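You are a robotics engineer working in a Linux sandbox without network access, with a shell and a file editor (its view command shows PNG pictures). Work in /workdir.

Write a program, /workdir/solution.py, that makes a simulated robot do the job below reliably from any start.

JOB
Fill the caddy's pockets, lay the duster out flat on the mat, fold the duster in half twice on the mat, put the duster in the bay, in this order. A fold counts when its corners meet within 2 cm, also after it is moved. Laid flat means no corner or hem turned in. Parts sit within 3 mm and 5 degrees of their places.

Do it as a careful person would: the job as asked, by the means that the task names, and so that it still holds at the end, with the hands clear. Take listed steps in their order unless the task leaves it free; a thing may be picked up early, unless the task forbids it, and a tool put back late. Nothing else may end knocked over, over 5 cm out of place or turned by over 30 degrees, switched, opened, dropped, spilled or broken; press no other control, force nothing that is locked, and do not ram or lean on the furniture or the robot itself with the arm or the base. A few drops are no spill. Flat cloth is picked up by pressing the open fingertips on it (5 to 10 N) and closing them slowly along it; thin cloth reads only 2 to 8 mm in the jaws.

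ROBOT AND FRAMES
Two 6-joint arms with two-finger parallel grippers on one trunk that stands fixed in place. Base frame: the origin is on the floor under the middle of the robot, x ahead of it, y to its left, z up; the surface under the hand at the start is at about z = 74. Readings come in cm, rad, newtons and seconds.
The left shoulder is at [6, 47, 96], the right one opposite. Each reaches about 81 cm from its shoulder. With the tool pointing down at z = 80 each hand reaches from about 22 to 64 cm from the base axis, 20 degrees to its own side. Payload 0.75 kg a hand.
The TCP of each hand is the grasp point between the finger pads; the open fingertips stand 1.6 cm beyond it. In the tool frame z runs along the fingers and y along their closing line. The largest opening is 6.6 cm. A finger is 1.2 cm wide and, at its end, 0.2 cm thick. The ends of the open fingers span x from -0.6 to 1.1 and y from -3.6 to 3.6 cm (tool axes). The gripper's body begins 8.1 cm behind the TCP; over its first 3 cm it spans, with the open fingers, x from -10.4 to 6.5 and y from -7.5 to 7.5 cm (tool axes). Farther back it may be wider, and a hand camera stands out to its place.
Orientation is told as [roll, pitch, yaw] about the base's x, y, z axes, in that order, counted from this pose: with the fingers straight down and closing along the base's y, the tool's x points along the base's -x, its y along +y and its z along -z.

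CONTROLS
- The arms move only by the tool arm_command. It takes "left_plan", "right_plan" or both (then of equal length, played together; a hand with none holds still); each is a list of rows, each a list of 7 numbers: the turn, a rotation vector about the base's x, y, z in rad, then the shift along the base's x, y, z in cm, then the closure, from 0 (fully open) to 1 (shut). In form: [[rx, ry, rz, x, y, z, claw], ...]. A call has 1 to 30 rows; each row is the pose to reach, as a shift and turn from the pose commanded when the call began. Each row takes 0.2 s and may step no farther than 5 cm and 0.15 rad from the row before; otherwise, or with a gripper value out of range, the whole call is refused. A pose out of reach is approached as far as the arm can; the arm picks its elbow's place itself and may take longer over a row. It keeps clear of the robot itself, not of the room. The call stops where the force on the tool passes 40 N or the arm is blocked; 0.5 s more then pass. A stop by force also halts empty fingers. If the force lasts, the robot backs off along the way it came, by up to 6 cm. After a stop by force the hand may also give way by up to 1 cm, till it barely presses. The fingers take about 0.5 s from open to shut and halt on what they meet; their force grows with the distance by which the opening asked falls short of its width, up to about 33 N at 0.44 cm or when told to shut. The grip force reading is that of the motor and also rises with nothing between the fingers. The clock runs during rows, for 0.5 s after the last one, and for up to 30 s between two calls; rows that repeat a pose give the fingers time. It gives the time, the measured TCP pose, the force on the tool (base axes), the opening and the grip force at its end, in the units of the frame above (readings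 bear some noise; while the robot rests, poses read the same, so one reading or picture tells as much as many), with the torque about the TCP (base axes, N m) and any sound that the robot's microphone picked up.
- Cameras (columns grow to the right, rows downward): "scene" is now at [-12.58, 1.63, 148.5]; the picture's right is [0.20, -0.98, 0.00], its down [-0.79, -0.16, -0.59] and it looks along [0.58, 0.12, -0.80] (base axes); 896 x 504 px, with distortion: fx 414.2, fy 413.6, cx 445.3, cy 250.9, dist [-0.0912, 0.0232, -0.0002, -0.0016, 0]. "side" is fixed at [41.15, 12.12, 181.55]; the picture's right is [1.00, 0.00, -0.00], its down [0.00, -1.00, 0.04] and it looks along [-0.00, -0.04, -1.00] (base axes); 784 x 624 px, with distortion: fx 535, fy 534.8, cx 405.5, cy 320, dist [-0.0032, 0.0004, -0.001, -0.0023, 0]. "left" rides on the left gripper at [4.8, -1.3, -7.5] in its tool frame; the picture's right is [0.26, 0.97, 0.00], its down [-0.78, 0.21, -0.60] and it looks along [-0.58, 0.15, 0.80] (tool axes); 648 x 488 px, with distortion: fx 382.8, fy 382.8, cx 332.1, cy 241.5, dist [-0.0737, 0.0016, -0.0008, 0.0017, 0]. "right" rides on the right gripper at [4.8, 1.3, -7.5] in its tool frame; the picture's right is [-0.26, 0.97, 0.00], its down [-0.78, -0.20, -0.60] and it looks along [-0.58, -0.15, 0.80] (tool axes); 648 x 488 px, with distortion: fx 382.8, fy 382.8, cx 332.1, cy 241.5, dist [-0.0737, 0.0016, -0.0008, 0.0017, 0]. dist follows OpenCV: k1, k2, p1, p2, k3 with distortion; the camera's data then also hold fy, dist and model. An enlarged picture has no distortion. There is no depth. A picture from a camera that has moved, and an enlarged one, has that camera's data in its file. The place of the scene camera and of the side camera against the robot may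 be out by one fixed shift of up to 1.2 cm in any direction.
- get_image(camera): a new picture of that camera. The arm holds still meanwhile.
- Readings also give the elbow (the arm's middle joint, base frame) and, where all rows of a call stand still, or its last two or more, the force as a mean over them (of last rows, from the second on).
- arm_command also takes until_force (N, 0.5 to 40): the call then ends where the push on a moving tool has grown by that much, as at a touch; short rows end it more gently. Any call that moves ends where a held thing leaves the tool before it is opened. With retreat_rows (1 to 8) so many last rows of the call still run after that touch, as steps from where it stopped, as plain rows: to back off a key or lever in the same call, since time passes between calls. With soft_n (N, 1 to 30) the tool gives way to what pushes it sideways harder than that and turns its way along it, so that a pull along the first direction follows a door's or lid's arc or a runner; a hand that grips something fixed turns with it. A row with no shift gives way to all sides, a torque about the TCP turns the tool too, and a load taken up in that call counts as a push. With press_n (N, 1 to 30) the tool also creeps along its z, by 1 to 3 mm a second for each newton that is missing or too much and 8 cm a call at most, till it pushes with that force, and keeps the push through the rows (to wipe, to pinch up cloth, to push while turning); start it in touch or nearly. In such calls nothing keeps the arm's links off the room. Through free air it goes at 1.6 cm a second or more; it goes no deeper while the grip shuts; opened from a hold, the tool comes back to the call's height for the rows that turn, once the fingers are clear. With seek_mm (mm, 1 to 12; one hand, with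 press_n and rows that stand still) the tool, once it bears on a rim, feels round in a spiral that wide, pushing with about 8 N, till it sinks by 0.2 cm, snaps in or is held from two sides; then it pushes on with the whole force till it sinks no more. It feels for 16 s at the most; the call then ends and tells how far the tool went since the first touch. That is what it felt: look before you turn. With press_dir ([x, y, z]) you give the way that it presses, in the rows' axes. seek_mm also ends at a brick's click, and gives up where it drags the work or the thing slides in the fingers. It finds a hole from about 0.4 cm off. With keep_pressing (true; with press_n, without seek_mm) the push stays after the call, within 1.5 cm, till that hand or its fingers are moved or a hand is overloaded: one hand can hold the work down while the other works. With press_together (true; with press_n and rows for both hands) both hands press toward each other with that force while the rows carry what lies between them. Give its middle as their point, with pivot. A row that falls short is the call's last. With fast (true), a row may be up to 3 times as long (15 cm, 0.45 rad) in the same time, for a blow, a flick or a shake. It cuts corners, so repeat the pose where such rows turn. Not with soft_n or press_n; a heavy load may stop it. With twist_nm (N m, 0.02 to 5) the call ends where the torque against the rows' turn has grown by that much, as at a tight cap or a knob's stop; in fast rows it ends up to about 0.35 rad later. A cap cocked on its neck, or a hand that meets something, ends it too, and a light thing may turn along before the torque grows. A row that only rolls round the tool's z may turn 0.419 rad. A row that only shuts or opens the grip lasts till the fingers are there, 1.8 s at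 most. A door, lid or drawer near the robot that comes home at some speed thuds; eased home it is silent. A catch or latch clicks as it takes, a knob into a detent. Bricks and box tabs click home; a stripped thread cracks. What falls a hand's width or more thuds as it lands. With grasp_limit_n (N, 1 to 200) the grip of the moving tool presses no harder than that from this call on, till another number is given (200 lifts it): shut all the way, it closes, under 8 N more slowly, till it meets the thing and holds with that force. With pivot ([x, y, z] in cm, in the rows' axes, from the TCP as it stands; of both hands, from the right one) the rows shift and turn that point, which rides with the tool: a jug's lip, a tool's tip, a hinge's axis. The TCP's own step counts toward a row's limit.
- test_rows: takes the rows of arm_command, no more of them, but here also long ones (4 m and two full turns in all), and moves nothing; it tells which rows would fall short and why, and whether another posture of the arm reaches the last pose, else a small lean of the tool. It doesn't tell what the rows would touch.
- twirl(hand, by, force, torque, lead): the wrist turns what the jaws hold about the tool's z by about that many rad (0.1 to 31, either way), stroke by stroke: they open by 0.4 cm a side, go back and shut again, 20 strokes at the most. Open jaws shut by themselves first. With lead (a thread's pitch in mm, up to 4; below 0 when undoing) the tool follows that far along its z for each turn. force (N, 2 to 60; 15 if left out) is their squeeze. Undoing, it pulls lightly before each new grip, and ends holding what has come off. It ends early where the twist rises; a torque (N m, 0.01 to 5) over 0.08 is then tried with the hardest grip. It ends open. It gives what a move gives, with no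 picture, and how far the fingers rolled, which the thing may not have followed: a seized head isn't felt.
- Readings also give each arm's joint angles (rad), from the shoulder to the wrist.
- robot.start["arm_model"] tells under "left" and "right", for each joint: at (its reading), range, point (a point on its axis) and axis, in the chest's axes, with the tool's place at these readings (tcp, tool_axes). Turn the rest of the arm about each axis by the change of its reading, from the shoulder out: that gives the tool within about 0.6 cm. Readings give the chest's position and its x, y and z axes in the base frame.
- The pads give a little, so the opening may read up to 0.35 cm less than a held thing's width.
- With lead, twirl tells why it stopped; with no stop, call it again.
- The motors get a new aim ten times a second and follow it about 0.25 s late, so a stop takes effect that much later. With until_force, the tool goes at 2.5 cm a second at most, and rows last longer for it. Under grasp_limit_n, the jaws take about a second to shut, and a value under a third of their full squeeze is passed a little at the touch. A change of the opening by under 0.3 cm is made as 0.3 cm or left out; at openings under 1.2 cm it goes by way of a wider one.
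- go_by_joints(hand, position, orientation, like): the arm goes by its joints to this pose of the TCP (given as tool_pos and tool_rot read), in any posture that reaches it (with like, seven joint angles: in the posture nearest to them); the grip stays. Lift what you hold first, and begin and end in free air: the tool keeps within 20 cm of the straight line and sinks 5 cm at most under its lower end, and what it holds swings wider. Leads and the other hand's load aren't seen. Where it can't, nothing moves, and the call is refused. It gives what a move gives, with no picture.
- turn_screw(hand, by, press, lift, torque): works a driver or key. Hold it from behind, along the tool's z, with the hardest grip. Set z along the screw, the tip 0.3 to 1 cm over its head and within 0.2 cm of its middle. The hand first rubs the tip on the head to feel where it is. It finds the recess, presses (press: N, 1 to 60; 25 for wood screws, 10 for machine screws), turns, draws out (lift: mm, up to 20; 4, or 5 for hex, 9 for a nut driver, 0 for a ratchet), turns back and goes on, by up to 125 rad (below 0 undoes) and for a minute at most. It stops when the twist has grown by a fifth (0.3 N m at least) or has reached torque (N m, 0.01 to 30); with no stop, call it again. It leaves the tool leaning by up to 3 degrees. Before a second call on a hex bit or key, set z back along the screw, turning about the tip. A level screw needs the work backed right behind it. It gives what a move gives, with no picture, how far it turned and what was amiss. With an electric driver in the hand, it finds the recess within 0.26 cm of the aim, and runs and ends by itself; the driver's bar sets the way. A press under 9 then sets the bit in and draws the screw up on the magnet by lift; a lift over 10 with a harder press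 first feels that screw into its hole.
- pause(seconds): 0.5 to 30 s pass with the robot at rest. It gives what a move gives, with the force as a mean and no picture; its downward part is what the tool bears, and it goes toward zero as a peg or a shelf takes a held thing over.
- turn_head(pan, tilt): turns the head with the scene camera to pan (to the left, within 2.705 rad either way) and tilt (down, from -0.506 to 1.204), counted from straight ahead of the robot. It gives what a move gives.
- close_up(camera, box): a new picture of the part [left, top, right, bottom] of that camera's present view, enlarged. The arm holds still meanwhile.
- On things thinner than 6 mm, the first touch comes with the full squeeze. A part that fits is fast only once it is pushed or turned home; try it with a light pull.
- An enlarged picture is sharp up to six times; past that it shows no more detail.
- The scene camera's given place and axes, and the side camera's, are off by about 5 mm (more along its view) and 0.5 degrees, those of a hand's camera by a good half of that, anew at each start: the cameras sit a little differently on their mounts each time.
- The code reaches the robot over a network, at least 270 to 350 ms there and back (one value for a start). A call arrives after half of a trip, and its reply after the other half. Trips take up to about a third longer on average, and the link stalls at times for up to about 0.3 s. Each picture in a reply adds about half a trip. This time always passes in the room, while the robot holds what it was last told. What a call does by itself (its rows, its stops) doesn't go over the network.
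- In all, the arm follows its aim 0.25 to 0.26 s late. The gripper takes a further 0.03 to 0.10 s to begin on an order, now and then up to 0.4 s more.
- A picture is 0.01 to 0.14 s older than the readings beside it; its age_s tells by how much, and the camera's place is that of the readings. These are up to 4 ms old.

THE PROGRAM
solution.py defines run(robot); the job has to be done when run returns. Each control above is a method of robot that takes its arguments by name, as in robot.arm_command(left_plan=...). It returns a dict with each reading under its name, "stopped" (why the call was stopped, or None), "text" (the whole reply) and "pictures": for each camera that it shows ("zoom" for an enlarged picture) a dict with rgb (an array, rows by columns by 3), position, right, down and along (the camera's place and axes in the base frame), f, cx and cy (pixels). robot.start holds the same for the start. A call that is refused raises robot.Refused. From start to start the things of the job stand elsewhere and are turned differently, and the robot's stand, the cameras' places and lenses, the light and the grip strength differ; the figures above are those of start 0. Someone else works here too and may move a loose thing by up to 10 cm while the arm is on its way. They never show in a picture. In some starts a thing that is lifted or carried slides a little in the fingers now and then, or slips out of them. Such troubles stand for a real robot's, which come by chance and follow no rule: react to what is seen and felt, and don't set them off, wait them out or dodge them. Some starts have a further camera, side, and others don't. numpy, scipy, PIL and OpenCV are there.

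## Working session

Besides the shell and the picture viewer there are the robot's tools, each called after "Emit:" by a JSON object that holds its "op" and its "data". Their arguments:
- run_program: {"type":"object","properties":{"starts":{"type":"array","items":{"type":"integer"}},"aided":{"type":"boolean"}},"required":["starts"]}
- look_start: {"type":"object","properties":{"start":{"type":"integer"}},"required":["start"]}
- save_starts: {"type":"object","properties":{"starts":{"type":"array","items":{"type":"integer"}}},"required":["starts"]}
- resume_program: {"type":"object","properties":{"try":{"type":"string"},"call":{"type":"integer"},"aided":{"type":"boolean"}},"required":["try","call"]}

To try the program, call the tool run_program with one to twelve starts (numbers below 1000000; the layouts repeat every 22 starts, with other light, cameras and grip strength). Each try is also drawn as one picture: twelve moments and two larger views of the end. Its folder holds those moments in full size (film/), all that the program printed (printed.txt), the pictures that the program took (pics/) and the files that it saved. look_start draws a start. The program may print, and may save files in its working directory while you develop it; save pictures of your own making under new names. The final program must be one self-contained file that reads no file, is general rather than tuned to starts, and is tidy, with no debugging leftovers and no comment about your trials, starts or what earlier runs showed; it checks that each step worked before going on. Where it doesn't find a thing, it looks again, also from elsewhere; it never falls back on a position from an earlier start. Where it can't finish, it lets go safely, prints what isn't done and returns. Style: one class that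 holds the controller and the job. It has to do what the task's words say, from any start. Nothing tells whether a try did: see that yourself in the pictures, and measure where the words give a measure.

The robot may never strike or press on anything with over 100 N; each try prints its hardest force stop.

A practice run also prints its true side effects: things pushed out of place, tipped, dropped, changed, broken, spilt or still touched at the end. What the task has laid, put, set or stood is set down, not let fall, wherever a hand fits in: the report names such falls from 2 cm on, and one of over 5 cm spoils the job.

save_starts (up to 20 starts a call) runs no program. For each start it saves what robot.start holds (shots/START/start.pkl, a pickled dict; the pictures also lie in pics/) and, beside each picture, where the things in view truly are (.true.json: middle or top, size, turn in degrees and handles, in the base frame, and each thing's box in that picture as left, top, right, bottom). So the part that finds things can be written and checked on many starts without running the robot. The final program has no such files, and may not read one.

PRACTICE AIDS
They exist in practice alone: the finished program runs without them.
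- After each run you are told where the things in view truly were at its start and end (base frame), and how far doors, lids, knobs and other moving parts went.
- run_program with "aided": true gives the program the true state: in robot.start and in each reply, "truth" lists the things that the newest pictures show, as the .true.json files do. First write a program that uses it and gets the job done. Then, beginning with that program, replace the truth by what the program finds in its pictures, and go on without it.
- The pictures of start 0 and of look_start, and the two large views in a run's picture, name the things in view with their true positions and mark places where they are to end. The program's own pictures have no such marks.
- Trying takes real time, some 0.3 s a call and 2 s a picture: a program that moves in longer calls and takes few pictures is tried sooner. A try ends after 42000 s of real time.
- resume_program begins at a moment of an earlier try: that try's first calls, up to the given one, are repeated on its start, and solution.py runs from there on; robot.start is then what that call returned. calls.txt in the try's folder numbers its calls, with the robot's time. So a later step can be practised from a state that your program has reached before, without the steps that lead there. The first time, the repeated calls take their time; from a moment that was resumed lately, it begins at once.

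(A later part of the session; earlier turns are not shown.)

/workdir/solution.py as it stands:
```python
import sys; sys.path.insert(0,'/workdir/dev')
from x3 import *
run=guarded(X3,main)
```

```bash
cd /workdir; for r in 012 013 014 015 016 017 018; do d=$(ls -d runs/${r}_* | head -1); echo "=== $d"; cat $d/solution.py | cut -c1-220 | grep -v "^import\|^from\|^run="; cut -c1-200 $d/log.txt | grep -v "saved"; done; sed -n 44,135p dev/cl2.py
```

```text
=== runs/012_start13
def body(j):
    j.restore('/workdir/runs/008_start13/state74.pkl'); j.resync(); mat=j.mat.centre; cy=np.clip(0,mat[1]-3,mat[1]+3); x0=mat[0]-10
    j.away(L,R_); C=j.look('start'); j.save()
    S=edge_spots(j,C,3,0); j.nip(S,least=.3); w=norm(S[L][0]-S[R_][0])+.8
    toward_pass(j,w,x0,cy); C=j.look('flat'); j.save()
    ml,mr=(C[2]+C[3])[:2]/2,(C[0]+C[1])[:2]/2; e=unit(ml-mr); a=heading(e)
    j.nip({L:(ml-2.2*e,wrap(a+np.pi)),R_:(mr+2.2*e,a)},least=.3); w=norm(ml-mr)-4.4+.6; cx=(ml+mr)[0]/2
    j.go({h:[([cx+x,cy+SIDE[h]*w/2],z,YY[h],.3) for x,z in ((0,5),(0,11),(3,14.5))] for h in SIDE},speed=10,rest=1); j.look('tent')
    j.go({h:[([cx+x,cy+SIDE[h]*w/2],z,YY[h],.3) for x,z in((-2,12),(-7,7.5),(-11,3),(-13,1))] for h in SIDE},speed=10); j.look('laid')
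    j.travel({h:[(j.goal(h)[0],None,2.),(j.goal(h)[0]+[-3,0,.5],None,3.),(j.goal(h)[0]+[-4,0,7.],None,3.)] for h in SIDE},speed=8)
    j.away(L,R_); C=j.look('fold1'); j.top(mat); j.save()
    ml,mr=(C[2]+C[3])[:2]/2,(C[0]+C[1])[:2]/2; e=unit(ml-mr); n=across(e); c=(ml+mr)/2+7*n; a=heading(-n); h=R_
    j.nip({h:(c,a)},gap=5.5,press=.8)
    j.go({h:[(c+y*e,z,a) for y,z in ((0,5),(0,11),(3,14.5))]},speed=10,rest=1); j.look('tent2')
    j.go({h:[(c+y*e,z,a) for y,z in((-2,12),(-7,7.5),(-11,3),(-13,1.2))]},speed=10); j.look('laid2'); e3=np.r_[e,0]
    j.travel({h:[(j.goal(h)[0],None,2.5),(j.goal(h)[0]-3*e3+.5*UP,None,3.5),(j.goal(h)[0]-4*e3+7*UP,None)]},speed=8)
    j.away(h); C=j.look('fold2'); j.top(mat); j.save()
[77|p1|t253|r7] duster start [[33.9, -22.7, 74.1], [61.5, -13.6, 74.2], [52.9, 13.8, 74.1], [25.1, 4.7, 74.1]] open 0.98 top 75.0
[77|p1|t253|r7]    pair [29.1, 28.7, 29.3, 28.8, 41.1, 40.7]
[79|p1|t259|r16]   down l err [ 0.02 -0.24  0.01] [ 0.2  -0.55  0.47] F [-2.6, 4.3, 11.7]
[79|p1|t259|r16]   down r err [ 0.12  0.07 -0.03] [ 0.47 -0.06 -0.01] F [-3.2, -2.8, 17.5]
[80|p1|t271|r65]   nip l: p=[27.77  3.55 75.87] e=[-0.03  0.22 -0.3 ] F=[1.3, -2.8, 2.3] o=0.22 g=27.9 r: p=[ 35.63 -20.73  75.86] e=[0.41 0.35 2.4 ] F=[1.3, 1.1, 2.2] o=0.29 g=9.8
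[81|p1|t272|r71]   lift l: p=[27.57  3.91 76.45] e=[-0.23  0.58 -1.22] F=[2.2, -4.7, -3.6] o=0.22 g=27.8 r: p=[ 35.16 -20.8   76.77] e=[-0.06  0.28  1.8 ] F=[1.2, 3.1, -4.0] o=0.29 g=9.7
[82|p1|t275|r79]   again r: p=[ 35.14 -20.95  76.63] e=[-0.08  0.12  1.66] F=[0.6, 1.4, -3.5] o=0.24 g=28.4
[83|p1|t280|r95] up l: p=[ 57.     5.04 101.71] e=[-0.47 -0.22 -0.73] F=[-0.3, -1.9, 0.8] o=0.22 g=27.9 r: p=[ 58.29 -20.91 104.53] e=[0.45 0.75 1.88] F=[-6.8, -2.2, -2.6] o=0.24 g=28.4
[86|p1|t287|r124]   unnip l: p=[32.73  5.05 75.89] e=[1.01 0.25 0.47] F=[3.3, -1.2, 9.8] o=4.42 g=0.0 r: p=[ 33.   -21.22  75.88] e=[1.29 0.35 3.  ] F=[4.7, 1.8, 9.2] o=4.51 g=0.1
[89|p2|t292|r133] duster flat [[29.8, -22.5, 74.1], [58.1, -23.2, 74.3], [55.1, 5.9, 74.1], [29.6, 6.7, 74.1]] open 0.95 top 75.8
[89|p2|t292|r133]    pair [28.3, 29.3, 25.5, 29.2, 38.0, 41.3]
[91|p2|t299|r144]   down l err [ 0.05 -0.24  0.19] [ 0.03 -0.57  0.15] F [-3.5, 2.9, 7.1]
[91|p2|t299|r144]   down r err [0.17 0.13 0.04] [ 0.61 -0.51  0.4 ] F [-2.8, -2.5, 14.6]
[92|p2|t306|r173]   nip l: p=[41.9   3.73 76.  ] e=[-0.27  0.23 -0.83] F=[1.6, -1.6, 1.7] o=0.29 g=3.7 r: p=[ 43.28 -21.16  75.88] e=[0.42 0.32 2.3 ] F=[1.1, 1.1, 2.6] o=0.24 g=27.9
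[93|p2|t307|r179]   lift l: p=[41.51  4.1  76.13] e=[-0.66  0.6  -2.2 ] F=[2.6, -2.0, -3.1] o=0.29 g=3.2 r: p=[ 42.94 -21.47  76.46] e=[0.08 0.02 1.39] F=[2.1, 2.0, -3.4] o=0.24 g=28.8
[94|p2|t310|r188]   again l: p=[41.57  4.08 76.3 ] e=[-0.6   0.58 -2.03] F=[2.5, -3.6, -2.9] o=0.24 g=27.9
[96|p3|t312|r204] duster tent [[46.9, -22.7, 78.0], [47.1, -24.6, 78.3], [49.2, 3.9, 74.1], [45.9, 6.3, 76.5]] open 0.11 top 92.4
[96|p3|t312|r204]    pair [1.9, 28.9, 4.7, 29.1, 27.0, 31.0]
[98|p4|t317|r227] duster laid [[40.0, -22.5, 74.1], [42.0, -24.2, 74.2], [44.8, 5.3, 74.1], [40.5, 6.7, 74.1]] open 0.5 top 79.5
[98|p4|t317|r227]    pair [2.6, 29.6, 4.5, 29.2, 28.2, 30.9]
[101|p5|t322|r246] duster fold1 [[40.3, -21.9, 74.1], [42.4, -23.3, 74.1], [43.0, 6.5, 74.1], [38.7, 7.5, 74.1]] open 0.56 top 75.6
[101|p5|t322|r246]    pair [2.5, 29.8, 4.4, 29.4, 28.5, 31.0]
[104|p6|t329|r259]   down r err [ 0.15  0.17 -0.17] [-0.44 -0.52 -0.21] F [-1.2, -0.8, 15.6]
[105|p6|t336|r327]   nip r: p=[33.95 -8.6  75.64] e=[ 0.62 -0.01  2.25] F=[2.8, 2.1, 3.7] o=0.31 g=3.0
[106|p6|t338|r343]   lift r: p=[33.66 -8.84 76.1 ] e=[ 0.33 -0.26  1.21] F=[2.5, 3.6, -3.0] o=0.22 g=28.7
[108|p7|t341|r366] duster tent2 [[32.4, -12.6, 74.4], [40.2, -6.5, 76.5], [41.7, -4.8, 76.7], [33.7, -0.1, 74.1]] open 0.15 top 92.4
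[108|p7|t341|r366]    pair [10.1, 2.3, 9.6, 12.6, 12.4, 9.4]
[110|p8|t345|r388] duster laid2 [[31.8, -13.8, 74.1], [39.6, -7.9, 74.1], [40.7, -7.8, 74.1], [32.7, -3.0, 74.1]] open 0.27 top 79.5
[110|p8|t345|r388]    pair [9.8, 1.1, 9.3, 10.8, 10.7, 8.5]
[113|p9|t350|r401] duster fold2 [[31.8, -13.8, 74.1], [39.6, -7.8, 74.1], [40.9, -8.0, 74.1], [32.9, -3.2, 74.1]] open 0.29 top 78.3
[113|p9|t350|r401]    pair [9.8, 1.3, 9.3, 10.7, 10.8, 8.1]
=== runs/013_start13
def body(j):
    j.restore('/workdir/runs/012_start13/state102.pkl'); j.resync(); C=j.dus(); j.note(C)
    yl=C[3][1]; yr=C[1][1]
    trial(j,R_,[35,yr+1.6],0.,gap=4.5,roll=.07,slide=(0,2.2),tag='R edge slide')
    trial(j,L,[34,yl-1.8],0.,gap=4.5,roll=-.07,tag='L edge still')
    j.away(L,R_); C=j.look('a'); yl=max(C[3][1],C[2][1]); yr=min(C[1][1],C[0][1])
    trial(j,R_,[35,-8],0.,gap=6.5,press=2.,step=.5,tag='R mid hard')
    trial(j,R_,[35,-8],0.,gap=6.5,press=.2,step=.35,tag='R mid light')
    trial(j,R_,[29,-8],0.,gap=6.5,press=.6,tag='R crease')
    j.away(L,R_); C=j.look('b')
[103|p0|t324|r2] duster  [[40.3, -21.9, 74.1], [42.4, -23.3, 74.1], [43.0, 6.5, 74.1], [38.7, 7.5, 74.1]] open 0.56 top 75.6
[103|p0|t324|r2] [[ 39.79 -22.31  74.1 ]
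 [ 41.9  -23.7   74.1 ]
 [ 42.3    6.11  74.1 ]
 [ 37.99   7.08  74.1 ]]
[108|p1|t338|r66] R edge slide F 11.6 z 0.00 at [ 34.88 -22.11] moved [0.54 2.06] o 0.29 lifted o 0.26 g 5.0 [[39.0, -22.4, 76.4], [39.5, -23.6, 76.8], [43.2, 5.2, 74.1], [38.9, 6.6, 74.1]]
[116|p2|t352|r115] L edge still F 12.2 z 0.11 at [33.84  5.29] moved [0.28 0.54] o 0.0 lifted o 0.0 g 20.5 [[38.4, -26.8, 74.4], [40.0, -25.6, 74.2], [43.6, 2.0, 74.1], [39.8, 3.0, 74.1]]
[121|p3|t361|r138] duster a [[38.4, -26.8, 74.4], [40.0, -25.6, 74.2], [43.6, 2.0, 74.1], [39.8, 3.0, 74.1]] open 0.53 top 76.1
[121|p3|t361|r138]    pair [2.0, 27.8, 3.9, 29.8, 29.3, 28.6]
[126|p4|t378|r231] R mid hard F 20.5 z 0.05 at [35.62 -7.28] moved [ 0.53 -0.19] o 0.0 lifted o 0.0 g 16.0 [[39.6, -23.1, 74.1], [41.1, -23.3, 74.4], [44.0, 5.4, 74.1], [40.2, 6.4, 74.1]]
[134|p5|t394|r310] R mid light F 1.6 z 0.05 at [34.92 -8.04] moved [0.03 0.08] o 0.89 lifted o 0.82 g 24.6 [[39.7, -24.3, 74.2], [41.6, -24.1, 74.4], [44.3, -3.7, 74.1], [39.7, 1.1, 74.1]]
[142|p6|t412|r393] R crease F 12.4 z -0.05 at [29.01 -7.86] moved [0.03 0.04] o 0.72 lifted o 0.34 g 28.0 [[38.0, -23.0, 74.1], [40.1, -23.3, 74.2], [42.5, -1.4, 74.1], [37.1, -0.2, 74.1]]
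[147|p7|t420|r428] duster b [[39.5, -24.9, 74.1], [41.6, -25.0, 74.2], [44.2, -1.5, 74.1], [39.7, 0.9, 74.1]] open 0.49 top 76.6
[147|p7|t420|r428]    pair [2.1, 23.6, 5.1, 25.8, 23.9, 26.0]
=== runs/014_start13
def body(j):
    j.restore('/workdir/runs/012_start13/state102.pkl'); j.resync(); C=j.dus(); h=R_; mat=j.mat.centre
    ml,mr=(C[2]+C[3])[:2]/2,(C[0]+C[1])[:2]/2; e=unit(ml-mr); n=across(e); c=(ml+mr)/2+7*n; a=heading(-n); j.note('c',c,a)
    j.note(soft(j,{h:(c,a)})); 
    j.go({h:[(c+y*e,z,a) for y,z in ((0,5),(0,11),(3,15.5))]},speed=10,rest=1); j.look('tent2'); j.show('up',h)
    j.go({h:[(c+y*e,z,a) for y,z in((-1,12),(-6,7.5),(-10,3.5),(-12,1.2))]},speed=10); j.look('laid2'); e3=np.r_[e,0]
    j.travel({h:[(j.goal(h)[0],None,2.5),(j.goal(h)[0]-3*e3+.5*UP,None,3.5),(j.goal(h)[0]-4*e3+7*UP,None)]},speed=8)
    j.away(h); C=j.look('fold2'); j.top(mat); j.save()
    m=C.mean(0)[:2]; edge=m+7*n-14*e; j.note('edge',edge)
    soft(j,{h:(edge+1.2*e,a)},gap=5.,roll=.1,slide=2.5*e,z=.4); j.glance(h)
    p=j.tip(h)[:2]
    j.go({h:[(p+y*e,z,a) for y,z in ((2,5),(8,12),(9,25))]},speed=10,rest=1); j.show('up',h); j.scene(np.vstack([box(p,18),box(p,18,25.)])); j.dus('hang')
    bay=mat+[6,-46.5]
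    j.go({h:[(p+9*e,29,a),(bay+[0,9],29,0.)]+[(bay+[0,y],z,0.) for y,z in((9,17),(5,12.5),(-4,3.5),(-5.5,1.6))]},speed=12); j.look('bay',bay,16)
    j.travel({h:[(j.goal(h)[0],None,2.5),(j.goal(h)[0]+[0,-1.5,.7],None,2.5),(j.goal(h)[0]+[0,-2,7],None)]},speed=8)
    j.park(h); j.look('end',bay,16)
[103|p0|t324|r2] duster  [[40.3, -21.9, 74.1], [42.4, -23.3, 74.1], [43.0, 6.5, 74.1], [38.7, 7.5, 74.1]] open 0.56 top 75.6
[103|p0|t324|r2] c [33.5  -8.37] 0.023616831440740633
[106|p0|t331|r15]   down r err [0.08 0.13 0.02] [-0.02 -0.   -0.14] F [-2.1, -1.9, 1.4]
[107|p0|t336|r54]   soft r: p=[34.27 -7.87 75.61] e=[ 0.27 -0.14 -0.19] F=[0.9, 0.7, 9.6] o=0.22 g=27.5
[107|p0|t336|r54]   tips [33.98 -7.84 73.96]
[107|p0|t336|r54] t: 336.5
left_tool_pos: [31.09, 36.48, 95.24]
left_tool_rot: [0.012, 0.021, -0.614]
left_wrist_force: [-0.2, -0.6, -1.8]
left_mean force: [0.69, -0.39, -0.99]
left_torque: [0.0, -0.02, 0.0]
left_opening: 3.05
left_grasp_force: 0.1
left_joint angles: [0.408, -0.202, 0.0, 2.162, -0.017, 1.201, -0.199]
left_elbow: [5.79, 47.1, 126.6]
right_tool_pos: [34.54, -6.91, 75.65]
right_tool_rot: [0.005, -0.058, 0.121]
right_wrist_force: [0.9, 0.7, 9.6]
right_mean force: [-0.99, -1.67, 6.74]
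right_torque: [-0.07, 0.1, -0.04]
right_opening: 0.22
right_grasp_force: 27.5
right_joint angles: [0.969, 0.745, 0.0, 1.487, -0.051, 0.869, 0.88]
right_elbow: [20.01, -26.6, 114.0]
right joints allow a turn about the tool's z of: [2.094, -3.84]
chest position: [-0.01, -0.0, 96.0]
chest axes: [[1.0, 0.0, 0.0001], [0.0, 1.0, 0.0], [-0.0001, 0.0, 1.0]]
head pan, tilt: [-0.099, 0.902]
[109|p1|t339|r89] duster tent2 [[35.7, -12.5, 75.0], [41.3, -8.1, 75.3], [41.7, -2.2, 75.3], [36.4, 1.1, 74.1]] open 0.18 top 90.6
[109|p1|t339|r89]    pair [7.1, 5.9, 6.4, 13.6, 11.9, 10.5]
[109|p1|t339|r89] up r: p=[33.89 -5.78 90.34] e=[ 0.17 -0.41 -0.81] F=[-1.3, -5.0, -1.3] o=0.22 g=28.0
[111|p2|t343|r120] duster laid2 [[36.9, -13.9, 74.1], [41.3, -10.5, 74.1], [41.7, -6.2, 74.1], [31.4, -1.6, 74.1]] open 0.28 top 78.0
[111|p2|t343|r120]    pair [5.6, 4.3, 11.3, 13.5, 9.1, 13.3]
[114|p3|t348|r138] duster fold2 [[36.9, -14.9, 74.1], [41.2, -11.3, 74.1], [42.1, -7.7, 74.1], [31.2, -2.7, 74.1]] open 0.3 top 78.1
[114|p3|t348|r138]    pair [5.6, 3.7, 12.0, 13.5, 8.9, 13.2]
[115|p4|t348|r140] edge [ 30.59 -23.74]
[118|p4|t354|r161]   down r err [-0.11 -0.11 -0.08] [ 0.16  0.39 -0.14] F [-1.4, -2.4, 1.7]
[119|p4|t363|r218]   soft r: p=[ 31.14 -20.26  75.63] e=[ 0.24 -0.33 -0.56] F=[-1.2, -4.1, 8.2] o=0.24 g=5.0
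[119|p4|t363|r218]   tips [ 30.85 -20.09  73.99]
[121|p5|t368|r253] up r: p=[ 30.95 -11.31  98.42] e=[ 0.01 -0.22 -2.23] F=[0.6, 0.8, -2.3] o=0.24 g=4.6
[122|p6|t368|r257] duster hang [[26.7, -13.0, 77.5], [37.0, -14.1, 82.0], [38.7, -11.9, 82.1], [26.5, -7.4, 77.9]] open 0.16 top 98.7
[125|p7|t377|r333] duster bay [[44.4, -53.9, 74.5], [55.5, -54.2, 74.5], [57.9, -48.4, 74.5], [44.9, -45.7, 77.4]] open 0.26 top 81.7
[125|p7|t377|r333]    pair [11.1, 6.3, 13.6, 8.7, 14.6, 13.9]
[128|p8|t382|r361] duster end [[44.2, -53.9, 74.5], [55.7, -54.4, 74.5], [57.8, -48.4, 74.5], [45.0, -45.7, 77.2]] open 0.28 top 81.0
[128|p8|t382|r361]    pair [11.5, 6.4, 13.4, 8.7, 14.7, 14.1]
=== runs/015_start13
def body(j):
    j.restore('/workdir/runs/008_start13/state74.pkl'); j.resync(); mat=j.mat.centre; cy=np.clip(0,mat[1]-3,mat[1]+3)
    j.away(L,R_); j.resync(); C=j.look('start')
    S=edge_spots(j,C,3,0); soft(j,S,gap=4.5,force=4,step=.7,least=.3); firm(j,L,R_); w=norm(S[L][0]-S[R_][0])+.8
    lay_pass(j,w,mat[0]+14,cy); C=j.look('flat'); j.save()
    fold1(j,C,cy,mat[0]-8); C=j.look('fold1'); j.save()
    ml,mr=(C[2]+C[3])[:2]/2,(C[0]+C[1])[:2]/2; e=unit(ml-mr); n=across(e); h=R_
    a=scoop(j,h,mr+7*n,e,pics=True); S=norm(ml-mr); c=(ml+mr)/2+7*n; r=S/2-2
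    j.go({h:[(c-r*np.cos(t)*e,1.2+.85*r*np.sin(t),a) for t in np.linspace(0,np.pi,9)[1:]]},speed=10,rest=1); j.look('laid2'); j.show('laid',h); e3=np.r_[e,0]
    j.travel({h:[(j.goal(h)[0],None,2.5),(j.goal(h)[0]+3*e3+.5*UP,None,3.5),(j.goal(h)[0]+4*e3+7*UP,None)]},speed=8)
    j.away(h); C=j.look('fold2'); j.top(mat); j.save()
[78|p1|t254|r12] duster start [[33.9, -22.7, 74.1], [61.5, -13.6, 74.2], [52.9, 13.8, 74.1], [25.1, 4.7, 74.1]] open 0.98 top 75.0
[78|p1|t254|r12]    pair [29.1, 28.7, 29.3, 28.8, 41.1, 40.7]
[81|p1|t261|r26]   down l err [0.22 0.11 0.01] [0.2  0.14 0.09] F [-0.9, 2.8, 2.0]
[81|p1|t261|r26]   down r err [-0.06 -0.03 -0.08] [-0.23 -0.01  0.37] F [-2.7, -2.1, 1.8]
[82|p1|t270|r75]   soft l: p=[28.22  3.15 75.85] e=[ 0.13 -0.08 -0.49] F=[0.0, -0.2, 7.6] o=0.22 g=27.9 r: p=[ 35.9  -20.42  75.83] e=[ 0.02 -0.16 -0.14] F=[-0.9, -0.7, 6.0] o=0.19 g=28.0
[82|p1|t270|r75]   tips [28.3   2.93 74.19] [ 35.85 -20.22  74.16]
[83|p1|t272|r83]   lift l: p=[27.91  3.6  76.45] e=[-0.18  0.36 -2.09] F=[2.7, -4.1, -2.5] o=0.19 g=27.6 r: p=[ 35.49 -20.61  76.96] e=[-0.38 -0.35 -1.21] F=[3.3, 2.1, -3.4] o=0.19 g=27.7
[85|p1|t277|r114] up l: p=[ 60.46   4.94 100.82] e=[-0.33 -0.42 -1.69] F=[-2.2, -0.4, 0.1] o=0.19 g=28.2 r: p=[ 60.95 -21.54 101.71] e=[-0.17  0.21 -1.07] F=[-5.7, -1.1, -1.7] o=0.19 g=28.2
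[85|p1|t277|r114] dz {'left': np.float64(1.6894346403172733), 'right': np.float64(1.0691261539136434)}
[88|p1|t284|r164]   unnip l: p=[32.03  4.86 75.89] e=[ 1.32  0.05 -0.26] F=[5.1, -2.8, 9.6] o=4.42 g=0.1 r: p=[ 31.5  -21.59  75.79] e=[ 0.79 -0.02  0.24] F=[4.8, 1.7, 10.5] o=4.44 g=0.1
[91|p2|t288|r179] duster flat [[28.5, -22.6, 74.1], [57.9, -23.2, 74.2], [58.2, 6.3, 74.1], [28.5, 6.5, 74.1]] open 1.0 top 74.7
[91|p2|t288|r179]    pair [29.4, 29.5, 29.7, 29.1, 41.4, 41.8]
[94|p2|t295|r198]   down l err [ 0.14 -0.15  0.21] [-0.14 -0.2   0.13] F [-2.1, 1.2, 2.9]
[94|p2|t295|r198]   down r err [ 0.07 -0.04 -0.02] [-0.05  0.16  0.24] F [-3.6, -1.4, 1.6]
[95|p2|t304|r271]   soft l: p=[42.87  3.53 75.98] e=[ 0.11 -0.   -1.24] F=[2.0, -1.4, 5.4] o=0.24 g=28.0 r: p=[ 43.11 -21.08  75.84] e=[ 0.05 -0.17 -0.7 ] F=[-1.0, -1.1, 6.2] o=0.26 g=12.3
[95|p2|t304|r271]   tips [42.9   3.3  74.31] [ 43.14 -20.88  74.18]
[96|p2|t305|r284]   lift l: p=[42.38  3.95 76.24] e=[-0.39  0.41 -3.17] F=[4.1, -3.6, -3.6] o=0.22 g=28.4 r: p=[ 42.49 -21.34  76.6 ] e=[-0.57 -0.43 -2.15] F=[0.9, 0.0, -2.7] o=0.26 g=12.2
[99|p3|t309|r319] duster tent [[52.5, -23.1, 75.2], [53.1, -23.1, 75.3], [53.8, 6.1, 74.4], [52.8, 6.2, 74.3]] open 0.09 top 89.9
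[99|p3|t309|r319]    pair [0.6, 29.2, 1.0, 29.3, 29.2, 29.3]
[103|p4|t324|r409] duster fold1 [[48.2, -22.0, 74.5], [48.9, -21.8, 74.7], [48.2, 7.7, 74.2], [47.8, 7.7, 74.1]] open 0.51 top 75.7
[103|p4|t324|r409]    pair [0.8, 29.5, 0.4, 29.7, 29.7, 29.5]
[110|p6|t334|r449]    STOPPED stopped in row 3 (right hand): the held thing left the tool; the commanded pose is now the measured one
[110|p6|t334|r449]   scoop F 11.3 z 0.02 at [ 40.82 -20.96] moved [0.51 2.03] o 0.58
[111|p6|t335|r464]   lift r: p=[ 41.29 -19.22  77.17] e=[-0.33 -0.16 -0.7 ] F=[2.4, 1.8, -2.6] o=0.31 g=28.1
[114|p8|t342|r532] duster laid2 [[43.6, 2.8, 77.9], [44.9, 8.0, 78.4], [48.4, 5.2, 74.3], [48.0, 5.2, 74.1]] open 0.23 top 79.2
[114|p8|t342|r532]    pair [5.4, 6.1, 0.4, 6.3, 6.5, 6.0]
[114|p8|t342|r532] laid r: p=[40.41  4.91 76.55] e=[-0.01  0.07 -0.29] F=[1.9, 2.5, 0.4] o=0.29 g=27.7
[117|p9|t347|r567] duster fold2 [[46.0, 2.0, 77.7], [45.0, 12.0, 74.1], [48.4, 5.3, 74.2], [48.1, 5.4, 74.1]] open 0.27 top 78.1
[117|p9|t347|r567]    pair [10.7, 7.5, 0.3, 5.4, 5.4, 7.3]
=== runs/016_start13
def body(j):
    j.restore('/workdir/runs/015_start13/state103.pkl'); j.resync(); C=j.dus(); h=R_; mat=j.mat.centre
    ml,mr=(C[2]+C[3])[:2]/2,(C[0]+C[1])[:2]/2; e=unit(ml-mr); n=across(e); c=(ml+mr)/2+7.2*n; a=heading(-n); j.note('c',c,a)
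    feather(j,h,c,a,over=.08); j.glance(h); j.look('pinched'); firm(j,h)
    mfold2(j,h,c,e,a)
[104|p0|t326|r4] duster  [[48.2, -22.0, 74.5], [48.9, -21.8, 74.7], [48.2, 7.7, 74.2], [47.8, 7.7, 74.1]] open 0.51 top 75.7
[104|p0|t326|r4] c [40.47 -7.64] 0.02530548900602291
[127|p0|t352|r128]   feather zc -0.02 F 10.4 0.00/8.0 0.01/4.7 0.03/2.2 0.05/0.4 0.05/-0.4 0.07/-0.9 0.12/-1.6 0.30/-3.1 0.33/-2.7 0.35/-1.7 0.39/-1.3 0.37/-0.6 0.38/-0.6 0.40/0.6 0.38/0.8 0.38/-0.1 0
[128|p0|t357|r170]   shut r: p=[40.82 -7.76 75.68] e=[ 0.11 -0.04  0.12] F=[-1.8, -2.3, 3.1] o=0.22 g=27.9
[130|p2|t357|r181] duster pinched [[47.9, -21.8, 74.6], [48.5, -20.2, 74.3], [48.5, 5.4, 74.1], [47.0, 7.3, 74.3]] open 0.48 top 76.3
[130|p2|t357|r181]    pair [1.7, 25.6, 2.4, 29.1, 27.2, 27.5]
[131|p2|t359|r200]   lift r: p=[40.36 -8.26 75.99] e=[-0.35 -0.54 -1.77] F=[0.3, 1.3, -2.6] o=0.22 g=28.1
[134|p3|t363|r230] duster tent2 [[42.8, -14.9, 74.8], [48.2, -4.7, 76.4], [46.9, -1.3, 76.3], [44.3, 3.2, 74.4]] open 0.2 top 91.2
[134|p3|t363|r230]    pair [11.7, 3.6, 5.5, 18.2, 14.3, 9.0]
[134|p3|t363|r230] up r: p=[40.98 -4.73 91.05] e=[ 0.29 -0.1  -0.1 ] F=[-4.6, -5.9, -0.9] o=0.22 g=27.9
[138|p4|t371|r288] duster fold2 [[43.2, -16.5, 74.1], [47.0, -7.8, 74.1], [46.3, -5.9, 74.1], [36.6, 0.6, 74.5]] open 0.25 top 80.0
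[138|p4|t371|r288]    pair [9.5, 2.0, 11.7, 18.3, 11.0, 13.4]
=== runs/017_start13
def body(j):
    j.restore('/workdir/runs/015_start13/state103.pkl'); j.resync(); C=j.dus(); h=R_; mat=j.mat.centre
    ml,mr=(C[2]+C[3])[:2]/2,(C[0]+C[1])[:2]/2; e=unit(ml-mr); n=across(e); m=(ml+mr)/2; a=heading(-n)
    soft(j,{h:(m+13.0*n,a)},gap=6.5,force=4,step=.6); j.glance(h); j.look('pinched',m+7*n,17)
    j.aim[h]=(j.reading(h)[0]-1.*UP,j.aim[h][1])
    j.shift(h,4.5*UP,speed=6); j.show('lift',h); j.look('lifted',m+7*n,17); j.shift(h,-3.5*UP,speed=6)
    j.move(h,gap=2.); j.shift(h,6*UP); j.away(h); j.look('released',m+7*n,17); j.save()
    j.carry({h:[(m+8*n,6,a)]})
    straddle(j,h,m+7.3*n,a,4.5,.45); j.glance(h); j.look('zip',m+7*n,17); firm(j,h)
    mfold2(j,h,m+7.3*n,e,a)
[104|p0|t326|r3] duster  [[48.2, -22.0, 74.5], [48.9, -21.8, 74.7], [48.2, 7.7, 74.2], [47.8, 7.7, 74.1]] open 0.51 top 75.7
[107|p0|t332|r23]   down r err [0.21 0.38 0.29] [-0.95 -0.42 -0.37] F [0.0, 1.3, 1.5]
[108|p0|t339|r85]   soft r: p=[35.26 -7.38 75.62] e=[ 0.29  0.11 -0.35] F=[1.0, 1.0, 6.8] o=0.46 g=27.5
[108|p0|t339|r85]   tips [34.97 -7.35 73.97]
[110|p2|t339|r95] duster pinched [[46.2, -21.4, 74.5], [46.8, -21.3, 74.7], [46.8, 7.8, 74.2], [46.5, 7.9, 74.1]] open 0.49 top 75.9
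[110|p2|t339|r95]    pair [0.6, 29.1, 0.3, 29.3, 29.2, 29.2]
[111|p2|t342|r109] lift r: p=[34.82 -8.1  78.01] e=[-0.45 -0.75 -1.13] F=[0.9, 1.4, -2.3] o=0.43 g=28.5
[112|p3|t342|r113] duster lifted [[46.4, -21.3, 74.6], [46.9, -21.1, 74.7], [45.9, 6.6, 74.2], [45.6, 6.7, 74.1]] open 0.47 top 78.3
[112|p3|t342|r113]    pair [0.5, 27.7, 0.3, 28.0, 27.9, 27.8]
[117|p4|t348|r143] duster released [[46.1, -21.5, 74.5], [46.7, -21.4, 74.7], [46.1, 7.5, 74.2], [45.8, 7.6, 74.1]] open 0.48 top 77.2
[117|p4|t348|r143]    pair [0.6, 28.9, 0.3, 29.1, 29.0, 29.0]
[121|p4|t357|r163]   straddle [40.41 -7.71 74.45] [-3.3, -3.9, 1.7]
[122|p4|t365|r210]   shut r: p=[40.81 -7.6  76.  ] e=[-0.23 -0.32  0.33] F=[-2.3, -2.7, 1.5] o=0.46 g=27.9
[124|p6|t365|r217] duster zip [[46.5, -20.8, 74.5], [47.0, -20.7, 74.7], [46.6, 6.8, 74.2], [46.3, 6.9, 74.1]] open 0.46 top 77.4
[124|p6|t365|r217]    pair [0.5, 27.5, 0.3, 27.7, 27.6, 27.6]
[125|p6|t368|r228]   lift r: p=[40.41 -8.   76.69] e=[-0.62 -0.72 -1.19] F=[1.1, 0.6, -3.2] o=0.46 g=28.1
[128|p7|t371|r257] duster tent2 [[46.8, -6.1, 76.0], [46.3, -6.8, 76.4], [47.2, -3.5, 76.4], [46.3, -3.8, 75.9]] open 0.08 top 91.8
[128|p7|t371|r257]    pair [0.9, 3.4, 1.1, 2.4, 2.7, 3.0]
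[128|p7|t371|r257] up r: p=[40.44 -4.78 91.39] e=[-0.15 -0.14  0.24] F=[-4.1, -5.5, -1.0] o=0.46 g=28.1
[132|p8|t380|r296] duster fold2 [[46.5, -6.2, 74.2], [46.0, -7.2, 74.1], [46.7, -5.7, 74.4], [46.1, -5.6, 74.3]] open 0.26 top 76.1
[132|p8|t380|r296]    pair [1.1, 1.7, 0.6, 0.7, 0.6, 1.6]
=== runs/018_start13
def body(j):
    j.restore('/workdir/runs/017_start13/state132.pkl'); j.resync(); C=j.dus(); h=R_; mat=j.mat.centre
    v=j.scene(box([40.5,-13.9],14))
    # packet outline from the yellow silhouette
    m=colours(v); Y=((m.hue>35)&(m.hue<62)&(m.sat>.5)&(m.val>50)).astype(np.uint8)
    P=on_level(v,np.argwhere(Y)[::7,::-1].astype(float),.4)[:,:2].astype(np.float32)
    r=cv2.minAreaRect(P); B=cv2.boxPoints(r); j.note('rect',r,B)
    B=B[np.argsort(B[:,1])][:2]; edge=B.mean(0); inward=unit(np.array(r[0])-edge); j.note('edge',edge,inward)
    yaw=scoop(j,h,edge,inward,gap=4.5,outside=.8,roll=.11,pics=True); j.note('yaw',yaw)
    t=j.tip(h)[:2]
    j.go({h:[(t+y*inward,z,yaw) for y,z in ((1,5),(5,12),(9,17),(9,20))]},speed=10); j.show('up',h); j.look('hang',t+5*inward,20); j.save()
    bay=j.to_table(j.truth['bay']['top'])[:2]; j.note('bay',bay)
    j.go({h:[(bay+[0,20],22,0.),(bay+[0,9],20,0.)]},speed=14,rest=3); j.look('over',bay,20)
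    dz=level(j,{h:(bay+[0,8],17.,0.)})[h]
    j.go({h:[(bay+[0,y],z+dz,0.) for y,z in((5,14),(-4.5,4.5),(-6.3,1.8))]},speed=8); j.look('down',bay,20); j.save()
    j.travel({h:[(j.goal(h)[0],None,2.5),(j.goal(h)[0]+[0,-1.,.3],None,3.5),(j.goal(h)[0]+[0,-1.5,7],None)]},speed=6)
    j.away(h); j.look('bay',bay,15)
[133|p0|t381|r2] duster  [[46.5, -6.2, 74.2], [46.0, -7.2, 74.1], [46.7, -5.7, 74.4], [46.1, -5.6, 74.3]] open 0.26 top 76.1
[134|p1|t381|r4] rect ((40.1982421875, -14.355280876159668), (16.321430206298828, 15.437241554260254), 7.250983238220215) [[ 31.13  -7.73]
 [ 33.08 -23.04]
 [ 49.27 -20.98]
 [ 47.32  -5.67]]
[134|p1|t381|r4] edge [ 41.17 -22.01] [-0.13  0.99]
[141|p3|t392|r56]   scoop F 13.6 z 0.10 at [ 41.   -20.61] moved [0.52 2.05] o 0.72
[142|p3|t394|r74]   lift r: p=[ 41.15 -18.64  76.69] e=[-0.49 -0.56 -0.82] F=[2.1, 2.1, -1.6] o=0.43 g=28.4
[143|p4|t394|r77] yaw 0.12655342975226502
[144|p4|t397|r108] up r: p=[39.88 -9.84 94.89] e=[-0.09 -0.3  -0.76] F=[-1.8, -3.5, -1.3] o=0.41 g=27.9
[145|p5|t397|r111] duster hang [[47.1, -8.8, 80.5], [46.7, -10.4, 80.5], [45.3, -5.8, 82.1], [45.0, -8.2, 80.0]] open 0.09 top 95.4
[145|p5|t397|r111]    pair [1.6, 5.1, 3.2, 2.2, 3.8, 2.8]
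[145|p5|t397|r111] bay [ 50.33 -57.84]
[147|p6|t402|r150] duster over [[57.1, -48.3, 80.2], [56.5, -49.7, 80.1], [55.2, -44.8, 81.9], [54.8, -47.1, 79.7]] open 0.08 top 95.1
[147|p6|t402|r150]    pair [1.5, 5.4, 3.2, 2.6, 4.3, 3.1]
[150|p7|t408|r207] duster down [[57.9, -56.4, 74.6], [57.0, -56.6, 74.5], [56.4, -54.7, 77.8], [56.9, -55.7, 75.4]] open 0.2 top 79.1
[150|p7|t408|r207]    pair [0.9, 3.9, 2.6, 1.5, 3.9, 1.3]
[153|p8|t414|r233] duster bay [[57.9, -56.3, 74.6], [57.0, -56.5, 74.5], [55.7, -54.2, 78.1], [57.0, -55.6, 75.4]] open 0.22 top 79.1
[153|p8|t414|r233]    pair [0.9, 4.5, 3.3, 1.4, 4.6, 1.3]
def edge_spots(j,C,il,ir,side=1.8,deep=2.9):
    e=unit((C[il]-C[ir])[:2]); n=across(e); cen=C.mean(0)
    n=n*np.sign(n@(cen-C[il])[:2]); a=heading(e)
    return {L:(C[il][:2]-side*e+deep*n,wrap(a+np.pi)),R_:(C[ir][:2]+side*e+deep*n,a)}
YY={L:-np.pi/2,R_:np.pi/2}
def toward_pass(j,w,x0,cy):
    j.go({h:[(j.tip(h),12,YY[h],.3),([x0+24,cy+SIDE[h]*w/2],27,YY[h],.3)] for h in SIDE},rest=2); j.show('up',L,R_)
    j.go({h:[([x0+x,cy+SIDE[h]*w/2],z,YY[h],.3) for x,z in((26,25),(19,21.5),(3,3.5),(0,1.))] for h in SIDE})
    j.unnip((L,R_),out={h:np.array([-2.3,0,0]) for h in SIDE}); j.away(L,R_)
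def trial(j,h,xy,yaw,gap=4.5,press=.6,roll=0.,slide=(0,0),step=1.,z=.25,lift=5,tag='',back=True):
    "roll: lowers the finger on the left of the facing way when negative"
    p,R=j.hp(h,xy,z,yaw,0.,roll*across(toward(yaw))); slide=np.r_[slide,0]
    j.travel({h:[(np.r_[j.goal(h)[0][:2],max(j.goal(h)[0][2],p[2]+6)],None),(p+5*UP,R,gap),(p+1.2*UP,R)]},rest=1)
    j.touch({h:(p,R)},press); F=j.state[h+'_wrist_force'][2]; g0=j.goal(h)[0]; t0=j.tip(h)
    gs=list(np.arange(gap-step,1.7,-step))+[1.4]
    j.travel({h:[(g0+slide*(gap-g)/gap,None,g) for g in gs]+[(g0+slide,None,.55),(None,None,0.)]})
    o=j.opening(h); t1=j.tip(h); j.move(h,g0+slide+lift*UP,speed=8,rest=1); j.glance(h)
    j.note(f'{tag} F {F} z {t0[2]-74:.2f} at',t0[:2],'moved',(t1-t0)[:2],f'o {o} lifted o {j.opening(h)} g',j.state[h+'_grasp_force'],j.truth['duster']['own_corners'])
    if back:
        j.move(h,g0+slide,speed=8); j.travel({h:[(g0,None,gap)]},rows=2); j.shift(h,5*UP)
def soft(j,spots,gap=5.5,force=5,step=.45,least=0.,z=.3,roll=0.,slide=(0,0)):
    T={h:j.tp(h,xy,z,yaw,least) if not roll else j.hp(h,xy,z,yaw,0.,roll*across(toward(yaw))) for h,(xy,yaw) in spots.items()}; slide=np.r_[slide,0]
    j.travel({h:[(np.r_[j.goal(h)[0][:2],max(j.goal(h)[0][2],p[2]+7)],None),(p+6*UP,R,gap),(p+1.5*UP,R)] for h,(p,R) in T.items()},rest=1)
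    j.touch(T,-.6); j.touch(T,0.)
    for h in T: j.note('  down',h[0],'err',j.pose(h)[0]-T[h][0],np.degrees(T[h][1].T@turn_of(j.pose(h)[1]@T[h][1].T)),'F',j.state[h+'_wrist_force'])
    gs=list(np.arange(gap-step,1.6,-step))+[1.3]
    j.travel({h:[(None,None,gap)]*4+[(j.goal(h)[0]+slide*(gap-g)/gap,None,g) for g in gs]+[(j.goal(h)[0]+slide,None,.55),(None,None,0.)] for h in T},press_n=force,press_dir=[0,0,-1])
    j.show('  soft',*T); j.note('  tips',*[j.tip(h) for h in T]); return j.state['text']
def firm(j,*hs):
    g0={h:j.goal(h)[0] for h in hs}
    j.travel({h:[(g0[h]+2.2*UP,None)] for h in hs},speed=8,rest=1); j.show('  lift',*hs)
    for k in range(3):
        W=[h for h in hs if j.state[h+'_grasp_force']<12]
        if not W: break
        j.travel({h:[(g0[h]+.7*UP,None),(None,None),(None,None,1.3),(None,None,0.),(j.goal(h)[0],None)] for h in W},rest=1); j.show('  again',*W)
def level(j,pts):
    "go and make up for the sag"
    T={h:j.hp(h,*p) for h,p in pts.items()}
    j.travel({h:[t] for h,t in T.items()},speed=14,rest=2)
    return {h:T[h][0][2]-j.pose(h)[0][2] for h in T}
def lay_pass(j,w,xf,cy,H=24.2):
    j.go({h:[(j.tip(h),10,YY[h],.3),([xf-8,cy+SIDE[h]*w/2],H+4,YY[h],.3)] for h in SIDE})
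    dz=level(j,{h:([xf+3.5,cy+SIDE[h]*w/2],H+3.,YY[h],.3) for h in SIDE}); j.show('up',L,R_); j.note('dz',dz)
    j.go({h:[([xf+x,cy+SIDE[h]*w/2],z+dz[h],YY[h],.3) for x,z in((-1,H-.5),(-H+1.5,3.),(-H-.5,1.))] for h in SIDE})
    j.unnip((L,R_),press=.3,out={h:np.array([-2.6,0,0]) for h in SIDE}); j.away(L,R_)
def fold1(j,C,cy,xe):
    cen=C.mean(0)[:2]; Cl=C[np.argsort(-C[:,1])]
    ml,mr=Cl[:2,:2].mean(0),Cl[2:,:2].mean(0); e=unit(ml-mr); a=heading(e)
    soft(j,{L:(ml-2.2*e,wrap(a+np.pi)),R_:(mr+2.2*e,a)},gap=4.5,force=4,step=.7,least=.3); firm(j,L,R_); w=norm(ml-mr)-4.4+.8; cx=(ml+mr)[0]/2
    j.go({h:[([cx+x,cy+SIDE[h]*w/2],z,YY[h],.3) for x,z in ((0,5),(0,11))] for h in SIDE},speed=10)
    dz=level(j,{h:([xe+16,cy+SIDE[h]*w/2],15.5,YY[h],.3) for h in SIDE}); j.look('tent')
    j.go({h:[([xe+x,cy+SIDE[h]*w/2],z+dz[h],YY[h],.3) for x,z in((12,12),(2,3),(0,1))] for h in SIDE},speed=10)
    j.travel({h:[(j.goal(h)[0],None,2.),(j.goal(h)[0]+[-3,0,.5],None,3.),(j.goal(h)[0]+[-4,0,7.],None,3.)] for h in SIDE},speed=8)
    j.away(L,R_)
def scoop(j,h,edge,inward,gap=4.5,outside=.8,roll=.07,press=.5,pics=False):
    yaw=j.face(h,edge,heading(across(inward))); xy=edge+(gap/2-outside)*inward; slide=np.r_[inward*gap/2,0]
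    p,R=j.hp(h,xy,.25,yaw,0.,roll*inward)
    j.travel({h:[(np.r_[j.goal(h)[0][:2],max(j.goal(h)[0][2],p[2]+6)],None),(p+6*UP,R,gap),(p+1.5*UP,R)]},rest=1)
    j.touch({h:(p,R)},-.6); j.touch({h:(p,R)},press); F=j.state[h+'_wrist_force'][2]; g0=j.goal(h)[0]; t0=j.tip(h)
    if pics: j.glance(h)
    gs=list(np.arange(gap-.75,1.7,-.75))+[1.4]; rows=[(g0+slide*(gap-g)/gap,None,g) for g in gs]+[(g0+slide,None,.55),(None,None,0.)]
    if pics: j.travel({h:rows[:2]}); j.glance(h); rows=rows[2:]
    j.travel({h:rows}); j.note(f'  scoop F {F} z {t0[2]-74:.2f} at',t0[:2],'moved',(j.tip(h)-t0)[:2],'o',j.opening(h)); firm(j,h)
    if pics: j.glance(h)
    return yaw
def feather(j,h,xy,yaw,gap=6.,step=.4,over=.04,relax=.3):
    p,R=j.tp(h,xy,.15,yaw); T={h:(p,R)}
    j.travel({h:[(np.r_[j.goal(h)[0][:2],max(j.goal(h)[0][2],p[2]+7)],None),(p+6*UP,R,gap),(p+1.5*UP,R)]},rest=1)
    j.touch(T,-.7); j.touch(T,.5); zc=j.tip(h)[2]; F=j.state[h+'_wrist_force'][2]; log=[]
    for k in range(12):
        j.shift(h,relax*UP,speed=3); log.append((round(j.tip(h)[2]-zc,2),j.state[h+'_wrist_force'][2]))
        if j.tip(h)[2]>zc+.3: break
    for k in range(14):
        j.shift(h,-.15*UP,speed=3); log.append((round(j.tip(h)[2]-zc,2),j.state[h+'_wrist_force'][2]))
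        if j.tip(h)[2]<zc+over: break
    j.note('  feather zc %.2f F'%(zc-74),F,' '.join('%.2f/%.1f'%l for l in log))
    j.travel({h:[(None,None,g) for g in list(np.arange(gap-step,1.6,-step))+[1.3,.55,0.]]}); j.show('  shut',h)
def mfold2(j,h,c,e,a,H=15.5):
    j.go({h:[(c+y*e,z,a) for y,z in ((0,5),(0,11))]},speed=10); dz=level(j,{h:(c+3*e,H,a)})[h]; j.look('tent2'); j.show('up',h)
    j.go({h:[(c+y*e,z+dz,a) for y,z in((-1,12),(-10,3.5),(-12,1.2))]},speed=10); e3=np.r_[e,0]
    j.travel({h:[(j.goal(h)[0],None,2.5),(j.goal(h)[0]-3*e3+.5*UP,None,3.5),(j.goal(h)[0]-4*e3+7*UP,None)]},speed=8)
    j.away(h); C=j.look('fold2'); j.save(); return C
def straddle(j,h,xy,yaw,gap,z,clear=3.5):
    p,R=j.tp(h,xy,z,yaw); T={h:(p,R)}
    j.travel({h:[(None,None,gap),(j.goal(h)[0]+(74+clear-j.tip(h)[2])*UP,None),(p+(clear-z)*UP,R),(p+1.2*UP,R)]},speed=8,rest=1)
    j.touch(T,-.5); j.touch(T,0); j.note('  straddle',j.tip(h),j.state[h+'_wrist_force'])
    j.travel({h:[(None,None,g) for g in list(np.arange(gap-.6,1.6,-.6))+[1.3,.55,0.]]}); j.show('  shut',h)
```

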